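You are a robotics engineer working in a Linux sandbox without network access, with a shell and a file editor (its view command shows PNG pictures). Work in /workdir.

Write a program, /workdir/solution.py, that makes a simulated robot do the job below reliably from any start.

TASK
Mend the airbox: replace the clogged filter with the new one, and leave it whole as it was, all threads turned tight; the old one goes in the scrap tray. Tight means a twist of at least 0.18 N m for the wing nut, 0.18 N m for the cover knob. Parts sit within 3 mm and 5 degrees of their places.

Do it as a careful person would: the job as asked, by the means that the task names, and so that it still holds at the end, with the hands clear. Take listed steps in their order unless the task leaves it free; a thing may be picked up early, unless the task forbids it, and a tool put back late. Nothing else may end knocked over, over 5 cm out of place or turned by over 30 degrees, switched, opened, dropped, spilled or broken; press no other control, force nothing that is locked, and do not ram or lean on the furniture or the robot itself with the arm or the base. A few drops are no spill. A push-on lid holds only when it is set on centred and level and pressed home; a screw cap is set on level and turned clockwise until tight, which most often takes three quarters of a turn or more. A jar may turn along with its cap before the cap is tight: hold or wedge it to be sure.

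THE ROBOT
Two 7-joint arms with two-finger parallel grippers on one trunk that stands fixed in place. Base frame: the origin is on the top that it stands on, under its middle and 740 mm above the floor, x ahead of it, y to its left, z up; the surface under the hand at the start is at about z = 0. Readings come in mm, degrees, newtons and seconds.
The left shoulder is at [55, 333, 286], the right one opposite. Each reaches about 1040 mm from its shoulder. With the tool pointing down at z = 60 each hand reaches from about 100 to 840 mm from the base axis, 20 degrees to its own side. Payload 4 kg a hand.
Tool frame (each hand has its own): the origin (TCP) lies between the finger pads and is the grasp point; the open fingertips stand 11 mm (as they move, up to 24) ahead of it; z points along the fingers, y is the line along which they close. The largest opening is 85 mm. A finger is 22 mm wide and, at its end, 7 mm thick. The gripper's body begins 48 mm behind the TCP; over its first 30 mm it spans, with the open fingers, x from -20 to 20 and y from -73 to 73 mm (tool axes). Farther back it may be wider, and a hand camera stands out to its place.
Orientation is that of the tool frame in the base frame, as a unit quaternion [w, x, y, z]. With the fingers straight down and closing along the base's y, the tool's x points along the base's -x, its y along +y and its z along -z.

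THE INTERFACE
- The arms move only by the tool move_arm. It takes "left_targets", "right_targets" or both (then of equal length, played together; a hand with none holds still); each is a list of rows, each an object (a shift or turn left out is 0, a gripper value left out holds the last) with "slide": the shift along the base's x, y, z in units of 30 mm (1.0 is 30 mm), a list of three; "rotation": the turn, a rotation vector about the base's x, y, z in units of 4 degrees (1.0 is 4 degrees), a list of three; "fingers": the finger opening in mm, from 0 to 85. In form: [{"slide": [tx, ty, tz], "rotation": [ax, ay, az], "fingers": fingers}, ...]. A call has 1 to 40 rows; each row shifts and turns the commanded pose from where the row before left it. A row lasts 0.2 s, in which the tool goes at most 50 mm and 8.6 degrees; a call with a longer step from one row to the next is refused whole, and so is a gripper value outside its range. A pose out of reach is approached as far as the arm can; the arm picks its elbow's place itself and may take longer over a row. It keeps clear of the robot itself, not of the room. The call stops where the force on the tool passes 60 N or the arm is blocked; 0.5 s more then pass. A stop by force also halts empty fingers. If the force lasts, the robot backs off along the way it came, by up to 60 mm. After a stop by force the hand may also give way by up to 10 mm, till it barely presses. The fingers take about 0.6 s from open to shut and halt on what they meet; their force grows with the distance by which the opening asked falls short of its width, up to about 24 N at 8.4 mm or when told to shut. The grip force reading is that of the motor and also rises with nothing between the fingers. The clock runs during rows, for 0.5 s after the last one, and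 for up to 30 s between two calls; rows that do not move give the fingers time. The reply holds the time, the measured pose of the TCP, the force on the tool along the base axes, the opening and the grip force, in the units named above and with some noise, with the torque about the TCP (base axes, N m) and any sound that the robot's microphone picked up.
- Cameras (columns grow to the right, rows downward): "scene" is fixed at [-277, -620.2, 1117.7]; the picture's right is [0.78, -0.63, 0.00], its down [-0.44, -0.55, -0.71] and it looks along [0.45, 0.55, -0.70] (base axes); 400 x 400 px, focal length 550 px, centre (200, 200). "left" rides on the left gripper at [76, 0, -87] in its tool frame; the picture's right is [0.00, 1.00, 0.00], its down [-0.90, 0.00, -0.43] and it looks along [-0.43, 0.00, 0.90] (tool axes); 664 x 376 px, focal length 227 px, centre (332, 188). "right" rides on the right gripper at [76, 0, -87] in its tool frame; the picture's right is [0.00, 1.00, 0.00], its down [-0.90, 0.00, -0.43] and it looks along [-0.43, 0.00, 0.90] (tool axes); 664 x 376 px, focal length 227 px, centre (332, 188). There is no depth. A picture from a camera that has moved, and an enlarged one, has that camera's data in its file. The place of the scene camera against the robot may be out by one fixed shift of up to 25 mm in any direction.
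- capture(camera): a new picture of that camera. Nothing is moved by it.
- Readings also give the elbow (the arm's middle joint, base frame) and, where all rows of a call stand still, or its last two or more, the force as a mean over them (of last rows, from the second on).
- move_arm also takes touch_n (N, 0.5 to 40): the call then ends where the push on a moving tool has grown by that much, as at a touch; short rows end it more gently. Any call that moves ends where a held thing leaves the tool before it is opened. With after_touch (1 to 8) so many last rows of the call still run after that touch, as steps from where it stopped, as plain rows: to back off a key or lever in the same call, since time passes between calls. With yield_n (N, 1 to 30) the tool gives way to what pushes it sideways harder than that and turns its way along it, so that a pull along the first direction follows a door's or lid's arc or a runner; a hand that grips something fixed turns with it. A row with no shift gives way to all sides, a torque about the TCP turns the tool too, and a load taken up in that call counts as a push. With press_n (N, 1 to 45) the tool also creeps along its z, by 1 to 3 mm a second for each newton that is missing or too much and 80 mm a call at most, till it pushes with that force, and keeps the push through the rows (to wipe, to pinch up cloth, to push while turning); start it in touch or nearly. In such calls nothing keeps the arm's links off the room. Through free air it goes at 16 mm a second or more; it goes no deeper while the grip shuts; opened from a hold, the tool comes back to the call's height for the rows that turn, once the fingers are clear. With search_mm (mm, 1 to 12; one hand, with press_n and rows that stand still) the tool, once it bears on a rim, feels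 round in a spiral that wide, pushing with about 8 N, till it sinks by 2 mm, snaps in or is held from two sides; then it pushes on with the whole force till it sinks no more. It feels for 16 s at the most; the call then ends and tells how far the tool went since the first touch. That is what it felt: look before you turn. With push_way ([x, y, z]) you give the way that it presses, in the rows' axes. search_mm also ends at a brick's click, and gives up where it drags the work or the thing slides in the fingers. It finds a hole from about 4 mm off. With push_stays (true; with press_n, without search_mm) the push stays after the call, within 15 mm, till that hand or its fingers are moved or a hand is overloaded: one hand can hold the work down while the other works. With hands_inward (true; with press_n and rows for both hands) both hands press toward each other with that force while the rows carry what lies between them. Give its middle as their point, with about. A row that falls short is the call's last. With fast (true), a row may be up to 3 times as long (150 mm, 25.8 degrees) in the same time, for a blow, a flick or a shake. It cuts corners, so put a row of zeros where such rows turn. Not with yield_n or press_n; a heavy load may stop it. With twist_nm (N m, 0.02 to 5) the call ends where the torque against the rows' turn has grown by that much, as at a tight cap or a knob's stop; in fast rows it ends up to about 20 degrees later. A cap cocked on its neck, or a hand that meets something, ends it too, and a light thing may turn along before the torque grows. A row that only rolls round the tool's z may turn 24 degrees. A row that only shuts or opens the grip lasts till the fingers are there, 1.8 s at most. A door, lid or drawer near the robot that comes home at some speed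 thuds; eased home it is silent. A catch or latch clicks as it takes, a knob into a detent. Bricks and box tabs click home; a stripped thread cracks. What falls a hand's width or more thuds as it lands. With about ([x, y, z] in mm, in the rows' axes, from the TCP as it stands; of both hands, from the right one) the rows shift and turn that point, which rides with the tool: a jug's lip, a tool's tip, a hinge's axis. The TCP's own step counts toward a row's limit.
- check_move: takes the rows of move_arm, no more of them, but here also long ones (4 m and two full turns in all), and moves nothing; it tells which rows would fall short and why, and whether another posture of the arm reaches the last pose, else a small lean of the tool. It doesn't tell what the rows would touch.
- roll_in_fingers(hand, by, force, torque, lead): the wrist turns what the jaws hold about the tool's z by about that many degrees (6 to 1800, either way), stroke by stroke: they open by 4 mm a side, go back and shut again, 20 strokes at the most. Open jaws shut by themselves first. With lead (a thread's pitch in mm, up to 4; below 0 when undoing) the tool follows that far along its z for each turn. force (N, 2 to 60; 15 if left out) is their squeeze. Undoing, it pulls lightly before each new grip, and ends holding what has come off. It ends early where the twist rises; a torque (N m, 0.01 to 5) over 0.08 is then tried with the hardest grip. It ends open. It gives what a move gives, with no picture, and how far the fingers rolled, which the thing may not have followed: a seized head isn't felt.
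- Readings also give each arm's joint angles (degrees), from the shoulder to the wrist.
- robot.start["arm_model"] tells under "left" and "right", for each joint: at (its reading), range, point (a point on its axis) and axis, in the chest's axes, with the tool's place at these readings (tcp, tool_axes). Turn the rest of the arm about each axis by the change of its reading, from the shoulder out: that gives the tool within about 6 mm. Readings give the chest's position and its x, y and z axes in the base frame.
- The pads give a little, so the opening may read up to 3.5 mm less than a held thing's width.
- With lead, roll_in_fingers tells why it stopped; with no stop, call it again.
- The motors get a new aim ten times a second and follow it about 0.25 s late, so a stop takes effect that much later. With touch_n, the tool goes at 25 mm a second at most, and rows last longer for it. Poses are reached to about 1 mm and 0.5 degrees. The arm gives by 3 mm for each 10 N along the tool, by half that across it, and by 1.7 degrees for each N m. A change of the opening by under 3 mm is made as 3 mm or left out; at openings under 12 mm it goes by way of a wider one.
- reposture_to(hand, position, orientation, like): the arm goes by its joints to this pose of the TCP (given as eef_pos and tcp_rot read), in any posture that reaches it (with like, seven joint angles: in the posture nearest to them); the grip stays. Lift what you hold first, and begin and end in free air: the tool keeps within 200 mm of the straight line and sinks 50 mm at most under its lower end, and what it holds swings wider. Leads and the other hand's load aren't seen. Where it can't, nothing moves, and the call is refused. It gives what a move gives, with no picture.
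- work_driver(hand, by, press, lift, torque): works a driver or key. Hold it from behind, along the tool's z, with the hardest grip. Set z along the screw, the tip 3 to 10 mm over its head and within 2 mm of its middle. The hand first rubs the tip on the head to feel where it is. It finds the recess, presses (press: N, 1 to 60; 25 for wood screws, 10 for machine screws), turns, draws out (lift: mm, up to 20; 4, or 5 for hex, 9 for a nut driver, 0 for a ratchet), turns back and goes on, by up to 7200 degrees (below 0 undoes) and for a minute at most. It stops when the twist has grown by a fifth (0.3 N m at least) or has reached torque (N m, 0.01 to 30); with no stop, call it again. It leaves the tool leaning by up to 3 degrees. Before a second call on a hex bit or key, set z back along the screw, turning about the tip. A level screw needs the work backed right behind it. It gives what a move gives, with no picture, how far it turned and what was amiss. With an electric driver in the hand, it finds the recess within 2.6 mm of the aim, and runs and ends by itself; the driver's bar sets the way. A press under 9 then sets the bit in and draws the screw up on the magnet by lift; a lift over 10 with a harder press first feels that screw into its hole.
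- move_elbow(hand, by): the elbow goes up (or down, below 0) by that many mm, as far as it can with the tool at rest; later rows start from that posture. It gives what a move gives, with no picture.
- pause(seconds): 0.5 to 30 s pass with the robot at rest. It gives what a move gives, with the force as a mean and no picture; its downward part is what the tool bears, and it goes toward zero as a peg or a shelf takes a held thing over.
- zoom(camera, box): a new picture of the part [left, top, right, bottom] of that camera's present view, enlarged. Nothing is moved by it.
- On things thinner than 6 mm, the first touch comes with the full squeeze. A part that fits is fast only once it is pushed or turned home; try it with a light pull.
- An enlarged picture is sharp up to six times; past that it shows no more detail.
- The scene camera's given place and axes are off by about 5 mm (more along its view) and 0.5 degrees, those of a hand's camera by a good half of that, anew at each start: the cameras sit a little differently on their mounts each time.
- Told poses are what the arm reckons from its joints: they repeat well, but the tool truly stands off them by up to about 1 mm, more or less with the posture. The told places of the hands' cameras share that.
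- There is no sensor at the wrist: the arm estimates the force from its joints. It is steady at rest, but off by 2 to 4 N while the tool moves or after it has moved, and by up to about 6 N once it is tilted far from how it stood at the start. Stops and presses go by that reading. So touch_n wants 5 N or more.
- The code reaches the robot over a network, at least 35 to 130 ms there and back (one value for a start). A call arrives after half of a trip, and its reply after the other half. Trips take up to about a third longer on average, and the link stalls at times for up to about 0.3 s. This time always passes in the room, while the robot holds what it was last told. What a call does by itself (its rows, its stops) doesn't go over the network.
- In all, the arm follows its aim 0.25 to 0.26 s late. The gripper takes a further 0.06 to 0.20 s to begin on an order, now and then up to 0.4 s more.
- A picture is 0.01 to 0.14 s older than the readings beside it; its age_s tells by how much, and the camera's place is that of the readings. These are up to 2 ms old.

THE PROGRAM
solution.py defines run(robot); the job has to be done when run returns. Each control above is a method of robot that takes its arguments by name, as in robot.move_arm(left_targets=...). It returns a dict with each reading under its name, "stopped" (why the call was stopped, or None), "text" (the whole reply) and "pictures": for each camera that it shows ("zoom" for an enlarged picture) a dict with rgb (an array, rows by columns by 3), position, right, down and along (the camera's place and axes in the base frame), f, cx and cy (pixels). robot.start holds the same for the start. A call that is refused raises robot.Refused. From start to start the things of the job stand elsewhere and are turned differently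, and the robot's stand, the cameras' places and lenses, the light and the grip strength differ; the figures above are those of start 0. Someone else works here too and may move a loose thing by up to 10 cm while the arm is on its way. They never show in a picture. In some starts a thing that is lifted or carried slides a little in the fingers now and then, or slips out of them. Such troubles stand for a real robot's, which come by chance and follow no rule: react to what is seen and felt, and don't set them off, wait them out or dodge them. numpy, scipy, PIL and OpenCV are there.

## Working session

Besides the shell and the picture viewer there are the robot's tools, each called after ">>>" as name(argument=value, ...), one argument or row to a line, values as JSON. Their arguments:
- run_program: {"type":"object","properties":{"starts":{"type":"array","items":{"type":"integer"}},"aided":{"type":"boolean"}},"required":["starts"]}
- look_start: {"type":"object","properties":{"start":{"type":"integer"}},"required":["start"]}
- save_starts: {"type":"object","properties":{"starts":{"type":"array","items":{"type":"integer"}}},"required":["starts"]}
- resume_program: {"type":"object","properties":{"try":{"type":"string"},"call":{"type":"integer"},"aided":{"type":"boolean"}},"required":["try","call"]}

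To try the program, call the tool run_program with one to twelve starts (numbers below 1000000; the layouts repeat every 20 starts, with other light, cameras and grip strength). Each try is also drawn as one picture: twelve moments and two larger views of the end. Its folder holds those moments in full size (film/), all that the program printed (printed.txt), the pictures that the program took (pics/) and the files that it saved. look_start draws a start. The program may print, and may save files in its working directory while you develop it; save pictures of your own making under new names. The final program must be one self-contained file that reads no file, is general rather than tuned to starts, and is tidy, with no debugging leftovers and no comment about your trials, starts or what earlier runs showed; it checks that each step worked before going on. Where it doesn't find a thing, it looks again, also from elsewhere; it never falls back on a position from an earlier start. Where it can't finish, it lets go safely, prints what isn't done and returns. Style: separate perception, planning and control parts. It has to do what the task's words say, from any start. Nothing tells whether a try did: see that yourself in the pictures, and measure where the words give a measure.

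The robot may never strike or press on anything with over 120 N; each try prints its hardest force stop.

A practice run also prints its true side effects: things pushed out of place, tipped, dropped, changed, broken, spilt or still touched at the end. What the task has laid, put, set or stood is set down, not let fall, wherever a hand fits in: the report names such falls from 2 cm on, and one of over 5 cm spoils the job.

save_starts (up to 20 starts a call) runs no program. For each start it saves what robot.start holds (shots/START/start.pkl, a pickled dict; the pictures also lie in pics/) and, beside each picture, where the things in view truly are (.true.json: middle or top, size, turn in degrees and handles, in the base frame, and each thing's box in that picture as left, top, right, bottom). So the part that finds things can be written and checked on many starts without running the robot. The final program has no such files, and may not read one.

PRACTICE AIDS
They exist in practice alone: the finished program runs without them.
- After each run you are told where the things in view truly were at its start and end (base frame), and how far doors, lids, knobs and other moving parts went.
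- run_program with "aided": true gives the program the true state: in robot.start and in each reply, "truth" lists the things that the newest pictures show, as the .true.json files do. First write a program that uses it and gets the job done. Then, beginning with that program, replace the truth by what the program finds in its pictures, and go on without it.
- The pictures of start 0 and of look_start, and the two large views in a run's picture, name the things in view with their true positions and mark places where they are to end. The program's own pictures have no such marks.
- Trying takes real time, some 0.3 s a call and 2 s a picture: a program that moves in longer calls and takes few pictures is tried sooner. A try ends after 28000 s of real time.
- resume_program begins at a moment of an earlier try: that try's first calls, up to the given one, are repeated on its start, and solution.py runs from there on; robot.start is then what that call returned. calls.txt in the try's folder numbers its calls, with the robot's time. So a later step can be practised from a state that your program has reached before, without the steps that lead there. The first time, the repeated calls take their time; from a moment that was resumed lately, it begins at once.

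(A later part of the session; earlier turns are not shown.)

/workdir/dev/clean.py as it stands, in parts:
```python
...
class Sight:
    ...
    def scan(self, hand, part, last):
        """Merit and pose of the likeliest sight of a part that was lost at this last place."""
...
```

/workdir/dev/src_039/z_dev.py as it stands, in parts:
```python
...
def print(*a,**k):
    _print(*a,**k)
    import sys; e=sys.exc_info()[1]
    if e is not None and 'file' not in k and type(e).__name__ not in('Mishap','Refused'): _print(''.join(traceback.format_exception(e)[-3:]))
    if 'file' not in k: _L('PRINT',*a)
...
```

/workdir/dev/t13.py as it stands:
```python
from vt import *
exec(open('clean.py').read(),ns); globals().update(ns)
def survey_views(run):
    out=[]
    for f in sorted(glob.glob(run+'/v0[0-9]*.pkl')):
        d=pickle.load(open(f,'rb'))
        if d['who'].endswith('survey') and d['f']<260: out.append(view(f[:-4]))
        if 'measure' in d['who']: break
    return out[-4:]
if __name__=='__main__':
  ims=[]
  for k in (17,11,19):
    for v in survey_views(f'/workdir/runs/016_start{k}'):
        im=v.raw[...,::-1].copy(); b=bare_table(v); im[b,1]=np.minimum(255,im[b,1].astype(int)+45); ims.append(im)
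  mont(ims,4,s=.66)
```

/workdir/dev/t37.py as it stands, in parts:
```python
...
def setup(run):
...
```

```bash
cd /workdir/runs && cat > ../dev/lg.sh <<'EOF'
#!/bin/sh
# lg.sh run from to
sed -n "$2,$3p" /workdir/runs/$1/log.txt | grep -v "scan.* met 0\.[0-2]\|on_level\|scan.* met 0.0\|NOTICE.* 0 $" | sed 's/ E \[[^]]*\]//; s/pick_up>//; s/take>make_handy>/mh>/; s/ Mz [^ ]* / /; s/col 0.* T/T/; s/col 1.00//; s/recover>//; s/>shift//; s/ \+/ /g; s/the force on the tool//; s/locate>inspect/li/; s/carry_aside/ca/' | if [ -z "$4" ]; then sed 's/ J \[[^]]*\]//; s/ F \[[^]]*\]//'; else cat; fi | cut -c1-${5:-150}
EOF
chmod +x ../dev/lg.sh; grep -n PRINT 042_start57/log.txt | head -4; n=$(grep -n PRINT 042_start57/log.txt | sed -n 2p | cut -d: -f1); ../dev/lg.sh 042_start57 $((n-22)) $((n+16))
```

```text
356:PRINT take off the retainer: it slipped out of the fingers
389:PRINT fetch retainer: the hand met something on its way down
395:PRINT clearing the right hand: the hand met something on its way down
480:PRINT fetch retainer: it is nowhere to be seen
#332 t559 r take_off>li>travel>move 4 [ 414.2 -170.9 123.7] yaw 124 w 42.0 
#334 t560 r take_off>li>travel>cross 2 [ 414.3 -170.3 65.5] yaw 124 w 42.0 
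 v065 fit_resting take_off>li>resting retainer met 0.71 [ 405.49 -155.7 5.26] tilt 179.8 spin 34 T [404.0, -155.0, 6.0] [0.0, 11.0] -93.0 180 1.2s
#336 t563 r fetch>li>travel>cross 5 [ 407.8 -182.2 124.6] yaw 93 w 42.0 
#338 t564 r fetch>li>travel>cross 2 [ 407.3 -182.7 65.4] yaw 93 w 42.0 
 v067 fit_resting fetch>li>resting retainer met 0.75 [ 405.15 -155.69 5.27] tilt 179.8 spin -162 T [404.0, -155.0, 6.0] [0.0, 11.0] -93.0 180 1.1s
#340 t567 r fetch>mh>ca>grasp>move 1 [ 406. -161.7 66.1] yaw 93 w 73.7 
#341 t570 r fetch>mh>ca>grasp>feel_down>rise 11 [ 405.7 -161.8 24.2] yaw 93 w 73.7 
#342 t571 r fetch>mh>ca>grasp>close>fingers 3 [ 405.7 -161.7 24.5] yaw 93 w 51.7 
#343 t573 r fetch>mh>ca>rise 3 [ 405.6 -161.8 36.2] yaw 94 w 51.7 
 v068 recognise fetch>mh>ca>in_hand retainer met [0.62, 0.62, 0.07] [ 405.73 -155.3 22.15] tilt 179.5 spin -10 T [404.0, -155.0, 17.0] [12.0, 23.0] -9
#345 t578 r fetch>mh>ca>park>travel>rise 13 [ 406. -162.3 305.9] yaw 93 w 51.7 
#346 t580 r fetch>mh>ca>park>travel>cross 8 [ 409.5 -174. 305.9] yaw 124 w 51.7 
#347 t583 r fetch>mh>ca>park>travel>cross 8 [ 410. -174.6 305.9] yaw 124 w 51.7 
#348 t586 r fetch>mh>ca>park>travel>feel_down>rise 36 [ 409.5 -174.3 256.8] yaw 123 w 51.7 stopped in row 15 (right hand):  changed by as much as was 
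#349 t587 r fetch>mh>ca>park>travel>feel_down>rise 1 [ 409.8 -174.3 256. ] yaw 123 w 51.7 
#350 t588 r fetch>mh>ca>park>travel>feel_down>rise 1 [ 409.8 -174.3 256.3] yaw 123 w 51.7 
PRINT fetch retainer: the hand met something on its way down
#351 t591 r let_go>unload>park>travel>rise 3 [ 409.7 -174. 304.3] yaw 123 w 51.7 
#352 t592 r let_go>unload>park>travel>cross 1 [ 409.7 -174.2 304. ] yaw 123 w 51.7 
#353 t595 r let_go>unload>park>travel>feel_down>rise 36 [ 409.6 -174.8 257.2] yaw 124 w 51.7 stopped in row 14 (right hand):  changed by as much as wa
#354 t596 r let_go>unload>park>travel>feel_down>rise 1 [ 409.6 -174.6 256.6] yaw 123 w 51.7 
#355 t597 r let_go>unload>park>travel>feel_down>rise 1 [ 409.5 -174.6 257.1] yaw 123 w 51.7 
PRINT clearing the right hand: the hand met something on its way down
#356 t598 r let_go>withdraw>feel_down>rise 36 [ 409.4 -174.3 256.6] yaw 123 w 51.7 stopped in row 2 (right hand):  changed by as much as was asked; th
#357 t598 r let_go>withdraw>feel_down>rise 1 [ 409.4 -174.3 256.3] yaw 123 w 51.7 
#358 t599 r let_go>withdraw>feel_down>rise 1 [ 409.4 -174.3 256.7] yaw 124 w 51.7 
#359 t601 r let_go>withdraw>release>fingers 3 [ 409.3 -174.3 256.6] yaw 124 w 68.4 heard: thud, thud, thud
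#360 t602 r let_go>withdraw>fingers 3 [ 409.3 -174.3 256.6] yaw 123 w 76.3 heard: thud
#361 t603 r let_go>withdraw>rise 1 [ 409.3 -174.3 256.6] yaw 123 w 76.3 
#362 t604 l let_go>withdraw>fingers 3 [279.8 559.7 420.3] yaw -180 w 84.7 
#363 t605 l let_go>withdraw>rise 1 [279.8 559.7 420.3] yaw -180 w 84.7 
#364 t606 r fetch>li>travel>rise 2 [ 409.4 -174.2 305. ] yaw 124 w 76.3 
#365 t609 r fetch>li>travel>cross 11 [ 410.9 -175. 309.7] yaw 139 w 42.5 
```

```bash
cd /workdir/runs && n=$(grep -n "PRINT.*60 N" 042_start5/log.txt | head -1 | cut -d: -f1); ../dev/lg.sh 042_start5 $((n-8)) $((n+3)) x 210;  echo; n=$(grep -n "DROP wing" 042_start5/log.txt | head -1 | cut -d: -f1); ../dev/lg.sh 042_start5 $n $((n+90)) | grep -v "travel>\|rise 1 " | head -30
```

```text
#372 t630 l mh>ca>grasp>close>fingers 3 [315.9 366.7 28.4] yaw -96 w 23.6 F [0.2 1. 0.7] J [-45. 38. -29. 135. 12. 18. -75.] 
#373 t631 l mh>ca>rise 3 [316.3 366.6 40.7] yaw -96 w 23.6 F [0.1 0.5 0.4] J [-47. 36. -31. 135. 11. 21. -74.] 
 v077 recognise mh>ca>in_hand retainer met [0.63, 0.63, 0.13] [316.52 361.37 11.76] tilt 0.8 spin -81 col 0.90 0.1s
#375 t635 l mh>ca>park>travel>rise 10 [315.8 366.5 250.6] yaw -96 w 23.6 F [ 0.6 2.5 -1.2] J [-68. 5. -47. 116. -10. 68. -58.] 
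#376 t638 l mh>ca>park>travel>cross 12 [383.1 174.8 250.2] yaw -111 w 23.6 F [1.3 1.7 0. ] J [-32. 21. -59. 105. 3. 62. -95.] 
#377 t641 l mh>ca>park>travel>cross 12 [521.3 54.3 250.6] yaw -126 w 23.6 F [ 0.4 0.9 -0.1] J [ -2. 45. -51. 68. 18. 80. -96.] 
#378 t643 l mh>ca>park>travel>move 8 [521. 54.9 142. ] yaw -126 w 23.6 F [0.1 0.8 0.5] J [ -1. 51. -48. 77. 22. 66. -97.] stops so far: 1, the hardest at 60 N | stopped in row 7 (left hand):  passed its limit a
PRINT retainer: stopped in row 7 (left hand):  passed its limit at 60 N (the readings are from after the stop)
#379 t644 r let_go>withdraw>fingers 3 [ 360.2 -330.4 419.8] yaw -180 w 85.1 F [ 0.1 -0.5 -0.9] J [10. -2. 10. 88. 0. 94. 0.] stops so far: 1, the hardest at 60 N
#380 t645 r let_go>withdraw>rise 1 [ 360.2 -330.4 419.8] yaw -180 w 85.1 F [ 0.1 -0.5 -0.8] J [10. -2. 10. 88. 0. 94. 0.] stops so far: 1, the hardest at 60 N
#381 t649 l let_go>unload>park>travel>cross 3 [522.3 54.6 89.1] yaw -126 w 23.6 F [-0.1 0.3 0.2] J [ 12. 48. -18. 81. -2. 56. -78.] stops so far: 1, the hardest at 60 N

DROP wing nut [172.31 299.29 89.27] 45
 v100 fit_resting locate>sightings>scan wing nut met 0.46 [135.36 371.7 8.62] tilt 96.3 spin -89 T [136.0, 371.0, 7.0] [-6.0, 20.0] 105.0 97 9.3s
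 v102 fit_resting li>resting wing nut met 0.56 [136.82 371.26 8.4 ] tilt 96.6 spin -92 T [136.0, 371.0, 7.0] [-6.0, 20.0] 105.0 97 5.3s
FOUND wing nut [136.46 371.48 7.09] tilt 97
#503 t861 l mh>drag 19 [144.6 378.8 47.7] yaw -135 w 0.0 stops so far: 1, the hardest at 60 N
#504 t863 l mh>drag>feel_down>rise 6 [144.3 378.8 39. ] yaw -135 w 0.0 stops so far: 1, the hardest at 60 N | stopped in row 4 (left hand):  changed b
#507 t868 l mh>drag 16 [176.6 411.5 36.2] yaw -135 w 0.0 stops so far: 1, the hardest at 60 N
#508 t870 l mh>drag 4 [203.8 439.3 76.3] yaw -135 w 0.0 stops so far: 1, the hardest at 60 N
 v103 NOTICE mh>li>note_strays 31 [130.48 370.65]
 v104 fit_resting mh>li>resting wing nut met 0.04 [152.26 394.09 11.46] tilt 179.9 spin 162 T [130.0, 370.0, 6.0] [-6.0, 18.0] 114.0 118 3.3s
 v106 fit_resting mh>locate>sightings>scan wing nut met 0.42 [130.32 370.01 6.85] tilt 118.5 spin -67 T [130.0, 370.0, 6.0] [-6.0, 18.0] 114.0 118 6.0
 v115 fit_resting mh>locate>sightings>scan wing nut met 0.42 [129.21 370.03 7.07] tilt 118.5 spin -68 T [130.0, 370.0, 6.0] [-6.0, 18.0] 114.0 118 6.4
 v119 fit_resting mh>locate>sightings>scan wing nut met 0.43 [129.44 369.99 7.46] tilt 118.2 spin -66 T [130.0, 370.0, 6.0] [-6.0, 18.0] 114.0 118 6.9
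 v130 fit_resting mh>locate>sightings>scan wing nut met 0.34 [481.02 272.01 9.61] tilt 91.8 spin 98 T [130.0, 370.0, 6.0] [-6.0, 18.0] 114.0 118 6.6s
 v142 fit_resting mh>locate>sightings>scan wing nut met 0.44 [130.85 369.44 6.54] tilt 118.9 spin -66 T [130.0, 370.0, 6.0] [-6.0, 18.0] 114.0 118 8.2
 v147 fit_resting mh>locate>sightings>scan wing nut met 0.37 [128.12 370.12 6.68] tilt 118.7 spin -67 T [130.0, 370.0, 6.0] [-6.0, 18.0] 114.0 118 6.5
```

```bash
cd /workdir/runs && n=$(grep -n "DROP wing" 042_start19/log.txt | tail -1 | cut -d: -f1); ../dev/lg.sh 042_start19 $n $((n+100)) | grep -v "travel>\|rise 1 " | head -24;  grep -n "PRINT" 042_start18/log.txt | tail -7 | head -2;  grep NOTICE 042_start18/log.txt | awk '{printf "%s ", $4}' | tail -c 200
```

```text
DROP wing nut [313.58 220.57 99.1 ] 30
 v155 fit_resting locate>sightings>scan wing nut met 0.58 [318.16 220.22 10.15] tilt 0.0 spin 28 T [317.0, 221.0, 10.0] [0.0, 19.0] 28.0 0 1.0s
 v157 fit_resting li>resting wing nut met 0.64 [317.81 220.02 9.46] tilt 0.0 spin 28 T [317.0, 221.0, 10.0] [0.0, 19.0] 28.0 0 0.7s
FOUND wing nut [317.81 220.02 9.5 ] tilt 0
#762 t1222 r mh>drag 19 [314.9 218.2 51.9] yaw -120 w 0.0 
#763 t1224 r mh>drag>feel_down>rise 7 [314.8 218.6 35.6] yaw -120 w 0.0 stopped in row 7 (right hand):  changed by as much as was asked; the commanded
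#766 t1230 r mh>drag 16 [292.3 180.6 32.9] yaw -120 w 0.0 
#767 t1231 r mh>drag 4 [278.5 156.2 81.5] yaw -120 w 0.0 
 v158 NOTICE mh>li>note_strays 11 [330. 189.09]
 v159 fit_resting mh>li>resting wing nut met 0.24 [305.96 185.68 7.83] tilt 92.7 spin 28 T [316.0, 192.0, 6.0] [-6.0, 18.0] -5.0 118 6.0s
 v161 fit_resting mh>locate>sightings>scan wing nut met 0.47 [316.65 190.69 6.82] tilt 118.3 spin -4 T [316.0, 192.0, 6.0] [-6.0, 18.0] -5.0 118 8.6s
 v163 fit_resting mh>li>resting wing nut met 0.5 [315.8 190.61 7.04] tilt 118.0 spin -4 T [316.0, 192.0, 6.0] [-6.0, 18.0] -5.0 118 5.3s
#787 t1274 r mh>drag 19 [312.3 188.9 49.3] yaw -135 w 0.0 
#788 t1276 r mh>drag>feel_down>rise 6 [312.7 189.2 37.7] yaw -135 w 0.0 stopped in row 6 (right hand):  changed by as much as was asked; the commanded
#791 t1282 r mh>drag 16 [286.2 162.9 42.1] yaw -136 w 0.0 
#792 t1283 r mh>drag 4 [260.8 137.1 83.2] yaw -135 w 0.0 
 v164 NOTICE mh>li>note_strays 19 [310.53 194.21]
 v165 fit_resting mh>li>resting wing nut met 0.0 NONE T [318.0, 194.0, 7.0] [-6.0, 20.0] -8.0 97 4.4s
 v167 fit_resting mh>locate>sightings>scan wing nut met 0.43 [318.7 192.86 8.32] tilt 96.7 spin -23 T [318.0, 194.0, 7.0] [-6.0, 20.0] -8.0 97 6.0s
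 v189 fit_resting mh>locate>sightings>scan wing nut met 0.47 [318.12 192.92 9.51] tilt 98.6 spin -25 T [318.0, 194.0, 7.0] [-6.0, 20.0] -8.0 97 7.3s
 v191 fit_resting mh>li>resting wing nut met 0.5 [318.1 193.03 7.82] tilt 96.2 spin -24 T [318.0, 194.0, 7.0] [-6.0, 20.0] -8.0 97 4.0s
#838 t1460 r mh>drag 19 [315.9 190.1 48.6] yaw -121 w 0.0 
#839 t1461 r mh>drag>feel_down>rise 6 [315.2 190.4 38.5] yaw -121 w 0.0 stopped in row 5 (right hand):  changed by as much as was asked; the commanded
#842 t1467 r mh>drag 16 [293.2 151.2 35.9] yaw -121 w 0.0 
704:PRINT 2 cover knob OK [(386, -116, 53)] 232s dr dr ca 
783:PRINT   retainer: there is no free spot for it
0 0 0 0 0 0 0 0 0 0 0 0 0 0 0 0 0 0 0 0 0 0 0 0 0 0 0 0 0 0 0 0 0 0 0 0 0 0 0 0 0 0 0 0 0 0 0 0 
```

```bash
cd /workdir/runs && sed -n '770,790p' 042_start18/log.txt > /tmp/x; ../dev/lg.sh 042_start18 768 786 | grep -v "travel>\|rise 1 "; grep -n "^#37[678] " 042_start5/log.txt | sed 's/.*J /J /' | cut -c1-90; cat > ../dev/t44.py <<'EOF'
from t37 import *
import sys
run='/workdir/runs/042_start57'; job=setup(run); sc=job.scene; pl=job.planner
L=open(run+'/log.txt').read()
for l in L.split('\n'):
    if 'release>fingers' in l and 'park' in l: print(l[:110])
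EOF
cd ../dev; python3 t44.py
```

```text
 v150 fit_resting mh>li>resting retainer met 0.76 [358.08 3.92 6.35] tilt 0.0 spin -161 T [358.0, 4.0, 6.0] [0.0, 11.0] 105.0 0 0.1s
 v152 fit_resting mh>clear_hindrance>li>resting cover met 0.53 [280.29 89.46 43.6 ] tilt 0.0 spin 0 T [280.0, 90.0, 44.0] [0.0, 88.0] -90.0 0 0.2s
#704 t1108 r mh>clear_hindrance>ca>grasp>move 1 [279.8 89.4 132.6] yaw -30 w 76.2 
#705 t1111 r mh>clear_hindrance>ca>grasp>feel_down>rise 11 [279.9 89.3 91. ] yaw -30 w 76.2 
#706 t1112 r mh>clear_hindrance>ca>grasp>close>fingers 3 [279.9 89.2 90.9] yaw -30 w 54.0 
#707 t1114 r mh>clear_hindrance>ca>rise 3 [280. 89.2 103. ] yaw -30 w 54.0 
 v153 recognise mh>clear_hindrance>ca>in_hand cover met [0.61, 0.61, 0.61] [280.48 89.19 11.8 ] tilt 0.3 spin -0 T [280.0, 89.0, 56.0] [12.0, 100.0] -
PRINT retainer: there is no free spot for it
#711 t1116 r let_go>unload>park>set_down>rise 2 [279.8 89.6 120.1] yaw -30 w 54.0 
J [-32.  21. -59. 105.   3.  62. -95.] E [180. 415. 680.] 
J [ -2.  45. -51.  68.  18.  80. -96.] E [352. 345. 588.] 
J [ -1.  51. -48.  77.  22.  66. -97.] E [383. 344. 555.] stops so far: 1, the hardest at 
#75 t130 l lay_ready>make_handy>carry_aside>park>set_down>release>fingers 3 [219.4  70.   49.8] yaw -180 w 82.
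#181 t310 r take_off>park>set_down>release>fingers 3 [439.9 190.5  26.4] yaw -56 w 53.9 F [-1.2  0.2  1.1] Mz 
#202 t337 r take_off>park>set_down>release>fingers 3 [220.4 -49.7  91.6] yaw -22 w 75.9 F [0.7 0.5 0.3] Mz -0.
#307 t520 r take_off>park>set_down>release>fingers 3 [200.2 290.1  24.2] yaw -76 w 46.4 F [-1.8 -1.   0.3] Mz 
```

```bash
cd /workdir; wc -l src/*; cat dev/build.sh; cat dev/ed.py
```

```text
   132 src/a_head.py
   108 src/b_shape.py
   136 src/c_parts.py
    96 src/d_view.py
    84 src/e_fit.py
   269 src/f_find.py
   207 src/f_scene.py
   308 src/g_plan.py
   131 src/g_planner.py
   199 src/h_hand.py
    46 src/h_mover.py
   462 src/i_job.py
    66 src/z_dev.py
    20 src/zz_chaos.txt
    28 src/zz_drops.txt
    41 src/zz_edges.txt
     9 src/zz_elbow.txt
    17 src/zz_moved.txt
    25 src/zz_resume.txt
     7 src/zz_state.txt
  2391 total
#!/bin/sh
# build.sh [dev]  -> solution.py
cd /workdir/src; cat [a-y]_*.py > /workdir/dev/clean.py
if [ "$1" = dev ]; then cat /workdir/dev/clean.py z_dev.py $2 > ../solution.py; else cp /workdir/dev/clean.py ../solution.py; fi
cd /tmp && python3 -c "exec(compile(open('/workdir/solution.py').read(),'s','exec'))" && wc -l /workdir/dev/clean.py
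def sub(p,*pairs):
    p='/workdir/src/'+p; s=open(p).read()
    for a,b in pairs:
        if isinstance(a,tuple):
            i=s.index(a[0]); j=s.index(a[1],i) if a[1] else len(s); s=s[:i]+b+s[j:]
        else:
            assert s.count(a)==1,(a,s.count(a)); s=s.replace(a,b)
    open(p,'w').write(s)
```

```bash
cd /workdir; cat src/i_job.py
```

```text
# ======================================================================================
# Skills: perception, planning and control working together
# ======================================================================================

class Skill:
    """What every skill works with; the worker is the hand that does all work on the airbox."""

    def __init__(self, sight, planner, mover):
        self.sight, self.planner, self.mover = sight, planner, mover
        self.scene, self.hands, self.worker = planner.scene, planner.hands, planner.worker


class Finding(Skill):
    """Goes and looks for things."""

    surveys = 0

    def survey(self):
        """Map the table from high up, from other places each time; find airbox, new filter and tray."""
        scene, views = self.scene, []
        shift = 45 * heading(140 * self.surveys) * (self.surveys > 0)
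        self.surveys += 1
        for side, tool in STATIONS:
            hand = self.hands[side]
            self.mover.fly(hand, tool.moved(shift))
            views.append(hand.look())
            for part, z in ((scene.cover, scene.cover.seat), (scene.new, 0)):
                part.pose = part.pose or self.sight.spot(hand, views[-1], part, z)
            if hand is not self.worker:
                self.mover.rest(hand)
        scene.chart(views, [hand.reach.shoulder for hand in self.hands.values()])

    def measure(self, hand):
        """Look at the airbox from all sides, to learn the stud's place and that of this hand's camera."""
        scene, views = self.scene, []
        hand.mount, yaw = Pose(), hand.reach.easy_yaw(tool_pose(scene.stud, 0))
        for turned, z in ((150, 290), (110, 195), (20, 195), (-70, 195), (-130, 290), (-150, 195)):
            self.mover.travel(hand, tool_pose(level(scene.stud, z), yaw + turned), 85)
            views.append(hand.look(level(scene.stud, 115), 60))
        found = calibrate(views, scene.cover, scene.knob)
        if found is None:
            scene.cover.pose = scene.stud = None
            self.survey()
            raise Mishap("the cover and its knob were not seen clearly")
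        hand.mount, scene.cover.pose, scene.knob.pose = found
        scene.stud = level(scene.knob.pose.p, STUD_TOP)
        for part in (scene.nut, scene.retainer, scene.old):
            part.pose = scene.over_stud(part.seat)

    def inspect(self, part):
        """Go and look at the part from close above; tells whether it is where it was thought to be."""
        stud, hand = self.scene.stud, self.worker
        if self.scene.on_stud(part.pose):
            above = max(STUD_TOP, part.seat + part.shape.height) + 32
            yaw = tool_yaw(hand.aim) if apart(hand.aim.p, stud) < 20 else self.planner.work_yaw()
            self.mover.travel(hand, tool_pose(level(stud, above), yaw), part.opening)
            return self.sight.on_stud(part) or self.sight.snagged(part)
        part.pose = part.righted
        hand, tool = self.planner.outlook(part)
        self.mover.travel(hand, tool.moved(UP * (HOVER - LOOK_RISE)), part.opening)
        self.sight.note_strays(hand)
        hand, tool = self.planner.outlook(part)
        self.mover.travel(hand, tool, part.opening)
        return self.sight.resting(hand, part)

    def sightings(self, part, last):
        """Go from lookout to lookout; yields the clear sights of a lost part at once, the doubtful ones last."""
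        doubtful = []
        for hand, tool in self.planner.lookouts(last):
            self.mover.travel(hand, tool, 85)
            merit, pose = self.sight.scan(hand, part, last)
            if merit > FAIR_MERIT:
                yield pose
            elif merit > LEAST_MERIT:
                doubtful.append((merit, pose))
        for _, pose in sorted(doubtful, key=lambda fit: -fit[0]):
            yield pose

    def locate(self, part):
        """Go and look at the part where it was last; if it is not there, search for it."""
        scene, last = self.scene, part.pose
        if part.lost and apart(last.p, scene.stud) < 30:
            part.pose = scene.over_stud(part.seat)
        if (not part.lost or scene.on_stud(part.pose)) and self.inspect(part):
            return
        for pose in self.sightings(part, last.p):
            part.pose, part.lost = pose, False
            scene.table.mark_strays(part.middle, part.shape.bound + 45, False)
            try:
                if self.inspect(part):
                    return
            except Mishap as mishap:
                print(f"looking for the {part.name}: {mishap}")
                part.lost = True
                for hand in self.hands.values():
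                    hand.withdraw()
        part.pose = last
        raise Mishap("it is nowhere to be seen")


class Handling(Skill):
    """Picks loose parts up and sets them down."""

    def __init__(self, finding):
        super().__init__(finding.sight, finding.planner, finding.mover)
        self.finding = finding

    def take(self, part):
        """Get a loose part, just seen, into the worker's final grip."""
        self.mover.grasp(self.worker, part, self.make_handy(part))
        self.worker.rise(12, step=4)

    def make_handy(self, part):
        """Stand a loose part, just seen, elsewhere till the worker's final grip can be had; gives that grip."""
        for _ in range(6):
            cost, tool, hand = self.planner.grip(part)
            if self.planner.final_grip(part)[0] < BLOCKED:
                return tool
            if cost < BLOCKED or not (self.clear_hindrance(part) or self.shove(part) or self.drag(part)):
                self.carry_aside(hand, part, tool)
            self.finding.locate(part)
        raise Mishap("it could not be got hold of from above")

    def carry_aside(self, hand, part, tool, clear_of=None):
        """Take a loose part with this grip and stand it on a free spot."""
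        self.mover.grasp(hand, part, tool)
        hand.rise(12, step=4)
        self.sight.in_hand(hand)
        self.park(hand, clear_of)

    def clear_hindrance(self, part):
        """Set aside a loose part that keeps the fingers from this one; tells whether there was any."""
        other = self.planner.hindrance(part)
        if other is None:
            return False
        self.finding.locate(other)
        cost, tool, hand = self.planner.grip(other)
        if cost < BLOCKED:
            self.carry_aside(hand, other, tool, part.middle)
        return cost < BLOCKED

    def shove(self, part):
        """Push a hemmed-in part into the open with the shut fingers; tells whether there was room to."""
        cost, tool, hand = self.planner.slide(part, Terrain.shoves)
        if cost >= BLOCKED:
            return False
        shift = SLIDE * unit(level(part.middle - tool.p, 0))
        self.mover.travel(hand, tool.moved(UP * 30), 0)
        if hand.feel_down(tool.p[2]):
            raise Mishap("the fingers met something on their way down")
        part.lost = True
        hand.move(tool.moved(shift), step=4, touch_n=10)
        part.pose, part.lost = part.pose.moved(level(hand.pose.p - tool.p, 0) - shift / 8), False
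        hand.move(hand.aim.moved(-shift / 15))
        hand.rise(LOOK_RISE, step=15)
        return True

    def drag(self, part):
        """Draw a part out from under something with the fingertips; tells whether there was room to."""
        cost, tool, hand = self.planner.slide(part, Terrain.drags)
        if cost >= BLOCKED:
            return False
        shift = -SLIDE * unit(level(tool.axis, 0))
        self.mover.travel(hand, tool, 0)
        if not hand.shift(INREACH * tool.axis, touch_n=hand.TOUCH):
            hand.feel_down(hand.aim.p[2] + part.foot - part.top - 6)
        hand.shift(shift - UP * 1.5)
        part.pose = part.pose.moved(shift)
        hand.shift(-INREACH * tool.axis, step=15)
        return True

    def park(self, hand, clear_of=None):
        """Set the held part down on a free spot, if need be well away from some place."""
        table, shape = self.scene.table, hand.load.shape
        for _ in range(4):
            tool = self.planner.parking(hand, clear_of)
            self.mover.travel(hand, tool.moved(UP * 60))
            self.sight.note_strays(hand)
            if not table.strays[table.around((tool @ hand.hold)(shape.middle), shape.radius + 22)].any():
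                break
        self.set_down(hand, 0)

    def put_in_tray(self):
        hand, part = self.worker, self.worker.load
        _, tool = self.planner.tray_setting(part, stance(part.shape, hand.hold, hand.span))
        if tool is None:
            raise Mishap("the arm cannot bring it to the tray")
        self.mover.travel(hand, tool.moved(UP * 70))
        hand.move(hand.aim.moved(self.sight.tray_shift(hand)))
        self.set_down(hand, TRAY_FLOOR)

    def set_down(self, hand, z):
        """Lower the held part till it bears on a surface at this height, and let go of it."""
        shape = hand.load.shape
        hand.rise(min(0, z + 30 - shape.lowest(hand.aim @ hand.hold)), step=22)
        for _ in range(3):
            pose = self.sight.in_hand(hand)
            place = level(pose(shape.middle), shape.lowest(pose) + 5)
            most = np.clip(185 - hand.aim.tilt, 30, MOST_LEAN)
            tool = upright(place, tool_yaw(hand.aim)) @ stance(shape, hand.hold, hand.span, most)
            if hand.aim.angle_to(tool) > 2.5:
                hand.move(tool, step=10)
            if not hand.feel_down(hand.aim.p[2] - shape.lowest(hand.aim @ hand.hold) + z - 12):
                raise Mishap("it met no surface to stand on")
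            leeway = 12 if tool.tilt < 140 else 5.5 if tool.tilt < 160 else 2.5
            if -max(leeway, 6) < shape.lowest(hand.pose @ hand.hold) - z < leeway:
                hand.release()
                hand.rise(LOOK_RISE, step=15)
                return
            hand.rise(8)
        self.scene.table.mark_strays(place, shape.radius, True)
        raise Mishap("something lies where it was to stand")


class Fitting(Skill):
    """Takes parts off the stud and puts them on it."""

    ENOUGH_TWIST, AIMED_TWIST = 0.28, 0.5       # N m; the task asks for 0.18

    def take(self, part):
        """Get a part, just seen on the stud, off it; ends holding it."""
        if part.pitch:
            self.unscrew(part)
        else:
            tool = self.planner.final_grip(part)[1] if part is self.scene.old else None
            self.mover.grasp(self.worker, part, tool or grip_on(part, part.pose, self.planner.work_yaw()))
        self.lift_off()

    def lift_off(self):
        hand = self.worker
        hand.rise(np.clip(STUD_TOP - (hand.aim @ hand.hold).p[2], 0, 14), step=3)
        hand.rise(STUD_TOP + 10 - (hand.aim @ hand.hold).p[2], step=12)

    def slip_on(self, part):
        """Lower the held part over the stud to its seat or thread, feeling round if it catches."""
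        scene, hand, end = self.scene, self.worker, part.thread or part.seat
        self.sight.in_hand(hand)
        spin = part.pose.spin + self.planner.work_yaw() - tool_yaw(hand.aim) if part.pitch or part is scene.new else 0
        self.mover.travel(hand, scene.over_stud(STUD_TOP + 10, spin) @ hand.hold.inverse())
        rounds = [np.zeros(3)] * 3 + [r * heading(a) for r in (0.8, 1.6) for a in (0, 180, 60, 240, 120, 300)]
        pose = self.sight.in_hand(hand)
        for offset in rounds:
            tool = scene.over_stud(pose.p[2], spin).moved(offset) @ hand.hold.inverse()
            hand.move(tool)
            hand.move(tool.moved(-UP * 1.5))
            hand.feel_down(hand.aim.p[2] - (pose.p[2] - end) - 2)
            pose = self.sight.in_hand(hand)
            if pose.p[2] < end + 1.3:
                return
            hand.rise(5)
            pose = pose.moved(UP * 5)
        raise Mishap("it does not go over the stud")

    def regrip(self, part, wanted_yaw):
        """With open fingers round the part on the stud: roll to its flats and shut them."""
        hand, easy = self.worker, self.planner.work_yaw() - 90
        yaw = wanted_yaw + wrap(part.pose.spin - wanted_yaw, part.shape.period)
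        tool = grip_on(part, self.scene.over_stud(part.pose.p[2]), yaw)
        joint = hand.reading("joint angles")[6]
        change = (yaw - easy) - (joint + wrap(tool_yaw(hand.aim) - easy - joint))
        if abs(change) > 1:
            hand.roll(change)
        if hand.aim.p[2] > tool.p[2] + 5:
            self.mover.grasp(hand, part, tool)
        else:
            hand.move(tool)
            hand.close(part)

    def is_caught(self):
        """Pull lightly: whether the thread holds the part."""
        hand = self.worker
        before = hand.pose.p[2]
        hand.rise(3)
        caught = hand.pose.p[2] - before < 1.5
        hand.rise(-3)
        return caught

    def check(self, part):
        if not self.sight.on_stud(part):
            raise Mishap("it is no longer on the stud")

    def unscrew(self, part):
        """Turn the part off its thread, half a turn at a time; ends holding it."""
        hand = self.worker
        for _ in range(24):
            self.regrip(part, self.planner.work_yaw() - 180)
            hand.roll(180, part.pitch)
            if part.pose.p[2] > part.thread - 2.5 and not self.is_caught():
                return
            hand.release()
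            self.check(part)
        raise Mishap("it does not come off its thread")

    def start_thread(self, part):
        """Turn the held part, resting on its thread, till the thread has taken it."""
        hand, stud = self.worker, self.scene.stud
        for _ in range(3):
            hand.rise(-1)
            hand.follow(hand.helix(stud, -180, part.pitch, 8), twist_nm=self.AIMED_TWIST)
            hand.rise(1)
            if self.is_caught():
                hand.release()
                self.check(part)
                return
            hand.follow(hand.helix(stud, wrap(self.planner.work_yaw() - tool_yaw(hand.aim) - 90) + 90, 0, 8))
            hand.feel_down(hand.aim.p[2] - 4)
        raise Mishap("its thread does not take")

    def wind_tight(self, part):
        """Turn on for half a turn at most, the last of it step by step; gives the twist that it then held."""
        hand = self.worker
        start, shut = tool_yaw(hand.aim), hand.width
        hand.follow(hand.helix(hand.aim.p, -165, part.pitch, 3), twist_nm=0.3)
        twists = [0.0]
        while len(twists) < 12 and wrap(start - tool_yaw(hand.aim) - 90) < 95:
            hand.follow(hand.helix(hand.aim.p, -4, part.pitch, 4), linger=2)
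            twists.append(hand.twist)
            if np.mean(twists[-2:]) > self.AIMED_TWIST or hand.width > shut + 0.7:
                break
        hand.release()
        return twists[-1] - hand.twist

    def tighten(self, part):
        """Run the part down its thread, and turn it till it has twice held enough twist."""
        hand, held = self.worker, []
        for _ in range(30):
            self.regrip(part, self.planner.work_yaw())
            if part.pose.p[2] - part.seat > part.pitch:
                hand.roll(-180, part.pitch, twist_nm=self.AIMED_TWIST)
                hand.release()
            else:
                held.append(self.wind_tight(part))
            self.check(part)
            if len(held) > 1 and min(held[-2:]) >= self.ENOUGH_TWIST and part.pose.p[2] < part.seat + 1.5:
                print(f"The {part.name} holds {held[-1]:.2f} N m.")
                return
        raise Mishap("it does not get tight")


# ======================================================================================
# The job
# ======================================================================================

class Job:
    """The steps in their order; each begins by looking where its part is, so it can be tried again."""

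    TRIES = 10

    def __init__(self, robot):
        readings = dict(robot.start)
        self.hands = {side: Hand(robot, side, readings) for side in ("right", "left")}
        self.worker, self.scene = self.hands["right"], Scene()
        self.sight = Sight(self.scene, self.worker)
        self.planner = Planner(self.scene, self.hands, self.worker)
        self.mover = Mover(self.planner)
        self.finding = Finding(self.sight, self.planner, self.mover)
        self.fitting = Fitting(self.sight, self.planner, self.mover)
        self.handling = Handling(self.finding)

    def steps(self):
        scene = self.scene
        stack = [scene.knob, scene.cover, scene.nut, scene.retainer]
        return [("look over the table", self.finding.survey),
                *((f"measure the airbox with the {side} camera", self.finding.measure, self.hands[side])
                  for side in ("left", "right")),
                ("have the new filter at hand", self.lay_ready, scene.new),
                *((f"take off the {part.name}", self.take_off, part) for part in stack),
                ("put the clogged filter in the scrap tray", self.scrap, scene.old),
                *((f"put on the {part.name}", self.put_on, part) for part in [scene.new] + stack[::-1]),
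                ("see that the clogged filter is still in the tray", self.scrap, scene.old)]

    def run(self):
        steps = self.steps()
        while steps and self.persist(*steps[0]):
            steps.pop(0)
        self.let_go()
        print("Not done: " + "; ".join(step[0] for step in steps) if steps else "The airbox is mended.")

    def persist(self, title, action, *subjects):
        """Try a step till it has worked, avoiding the grips that came to nothing; tells whether it has."""
        planner = self.planner
        planner.shunned = []
        for attempt in range(self.TRIES):
            planner.chosen = None
            try:
                action(*subjects)
                return True
            except Exception as mishap:     # a refused call or a fit that breaks down is a mishap, too
                print(f"{title}: {mishap}")
                planner.shunned += [planner.chosen] if planner.chosen else []
                self.let_go(rest=attempt % 2 == 1)
        return False

    def let_go(self, rest=True):
        """Set down whatever is held, and get the hands clear."""
        for hand in self.hands.values():
            for action in [self.unload, Hand.withdraw] + [self.mover.rest] * rest:
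                try:
                    action(hand)
                except Exception as mishap:
                    print(f"clearing the {hand.side} hand: {mishap}")

    def unload(self, hand):
        if hand.load and self.scene.on_stud(hand.pose @ hand.hold):
            if hand.load.pitch and self.fitting.is_caught():
                hand.release()
            else:
                self.fitting.lift_off()
        if hand.load:
            self.handling.park(hand)

    def pick_up(self, part):
        if self.scene.on_stud(part.pose):
            self.fitting.take(part)
        else:
            self.handling.take(part)

    def lay_ready(self, part):
        self.finding.locate(part)
        self.handling.make_handy(part)

    def take_off(self, part):
        self.finding.locate(part)
        if not self.scene.is_aside(part):
            self.pick_up(part)
            self.handling.park(self.worker)
            if not self.sight.resting(self.worker, part):
                raise Mishap("it does not stand where it was put")

    def scrap(self, part):
        scene = self.scene
        if scene.tray.pose is None:
            self.finding.survey()
        self.finding.locate(part)
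        if part.fell or not scene.in_tray(part):
            self.pick_up(part)
            self.handling.put_in_tray()
            if not (self.sight.resting(self.worker, part) and scene.in_tray(part)):
                raise Mishap("it is not in the tray")

    def put_on(self, part):
        hand = self.worker
        self.finding.locate(part)
        if part.fell or not self.scene.is_fitted(part):
            self.pick_up(part)
            self.fitting.slip_on(part)
            if part.pitch:
                self.fitting.start_thread(part)
            else:
                hand.release()
                self.finding.locate(part)
        if part.pitch:
            self.fitting.tighten(part)
        elif not self.scene.is_fitted(part):
            raise Mishap("it is not seated")
        hand.rise(max(0, STUD_TOP + 45 - hand.aim.p[2]), step=15)


def run(robot):
    Job(robot).run()
```

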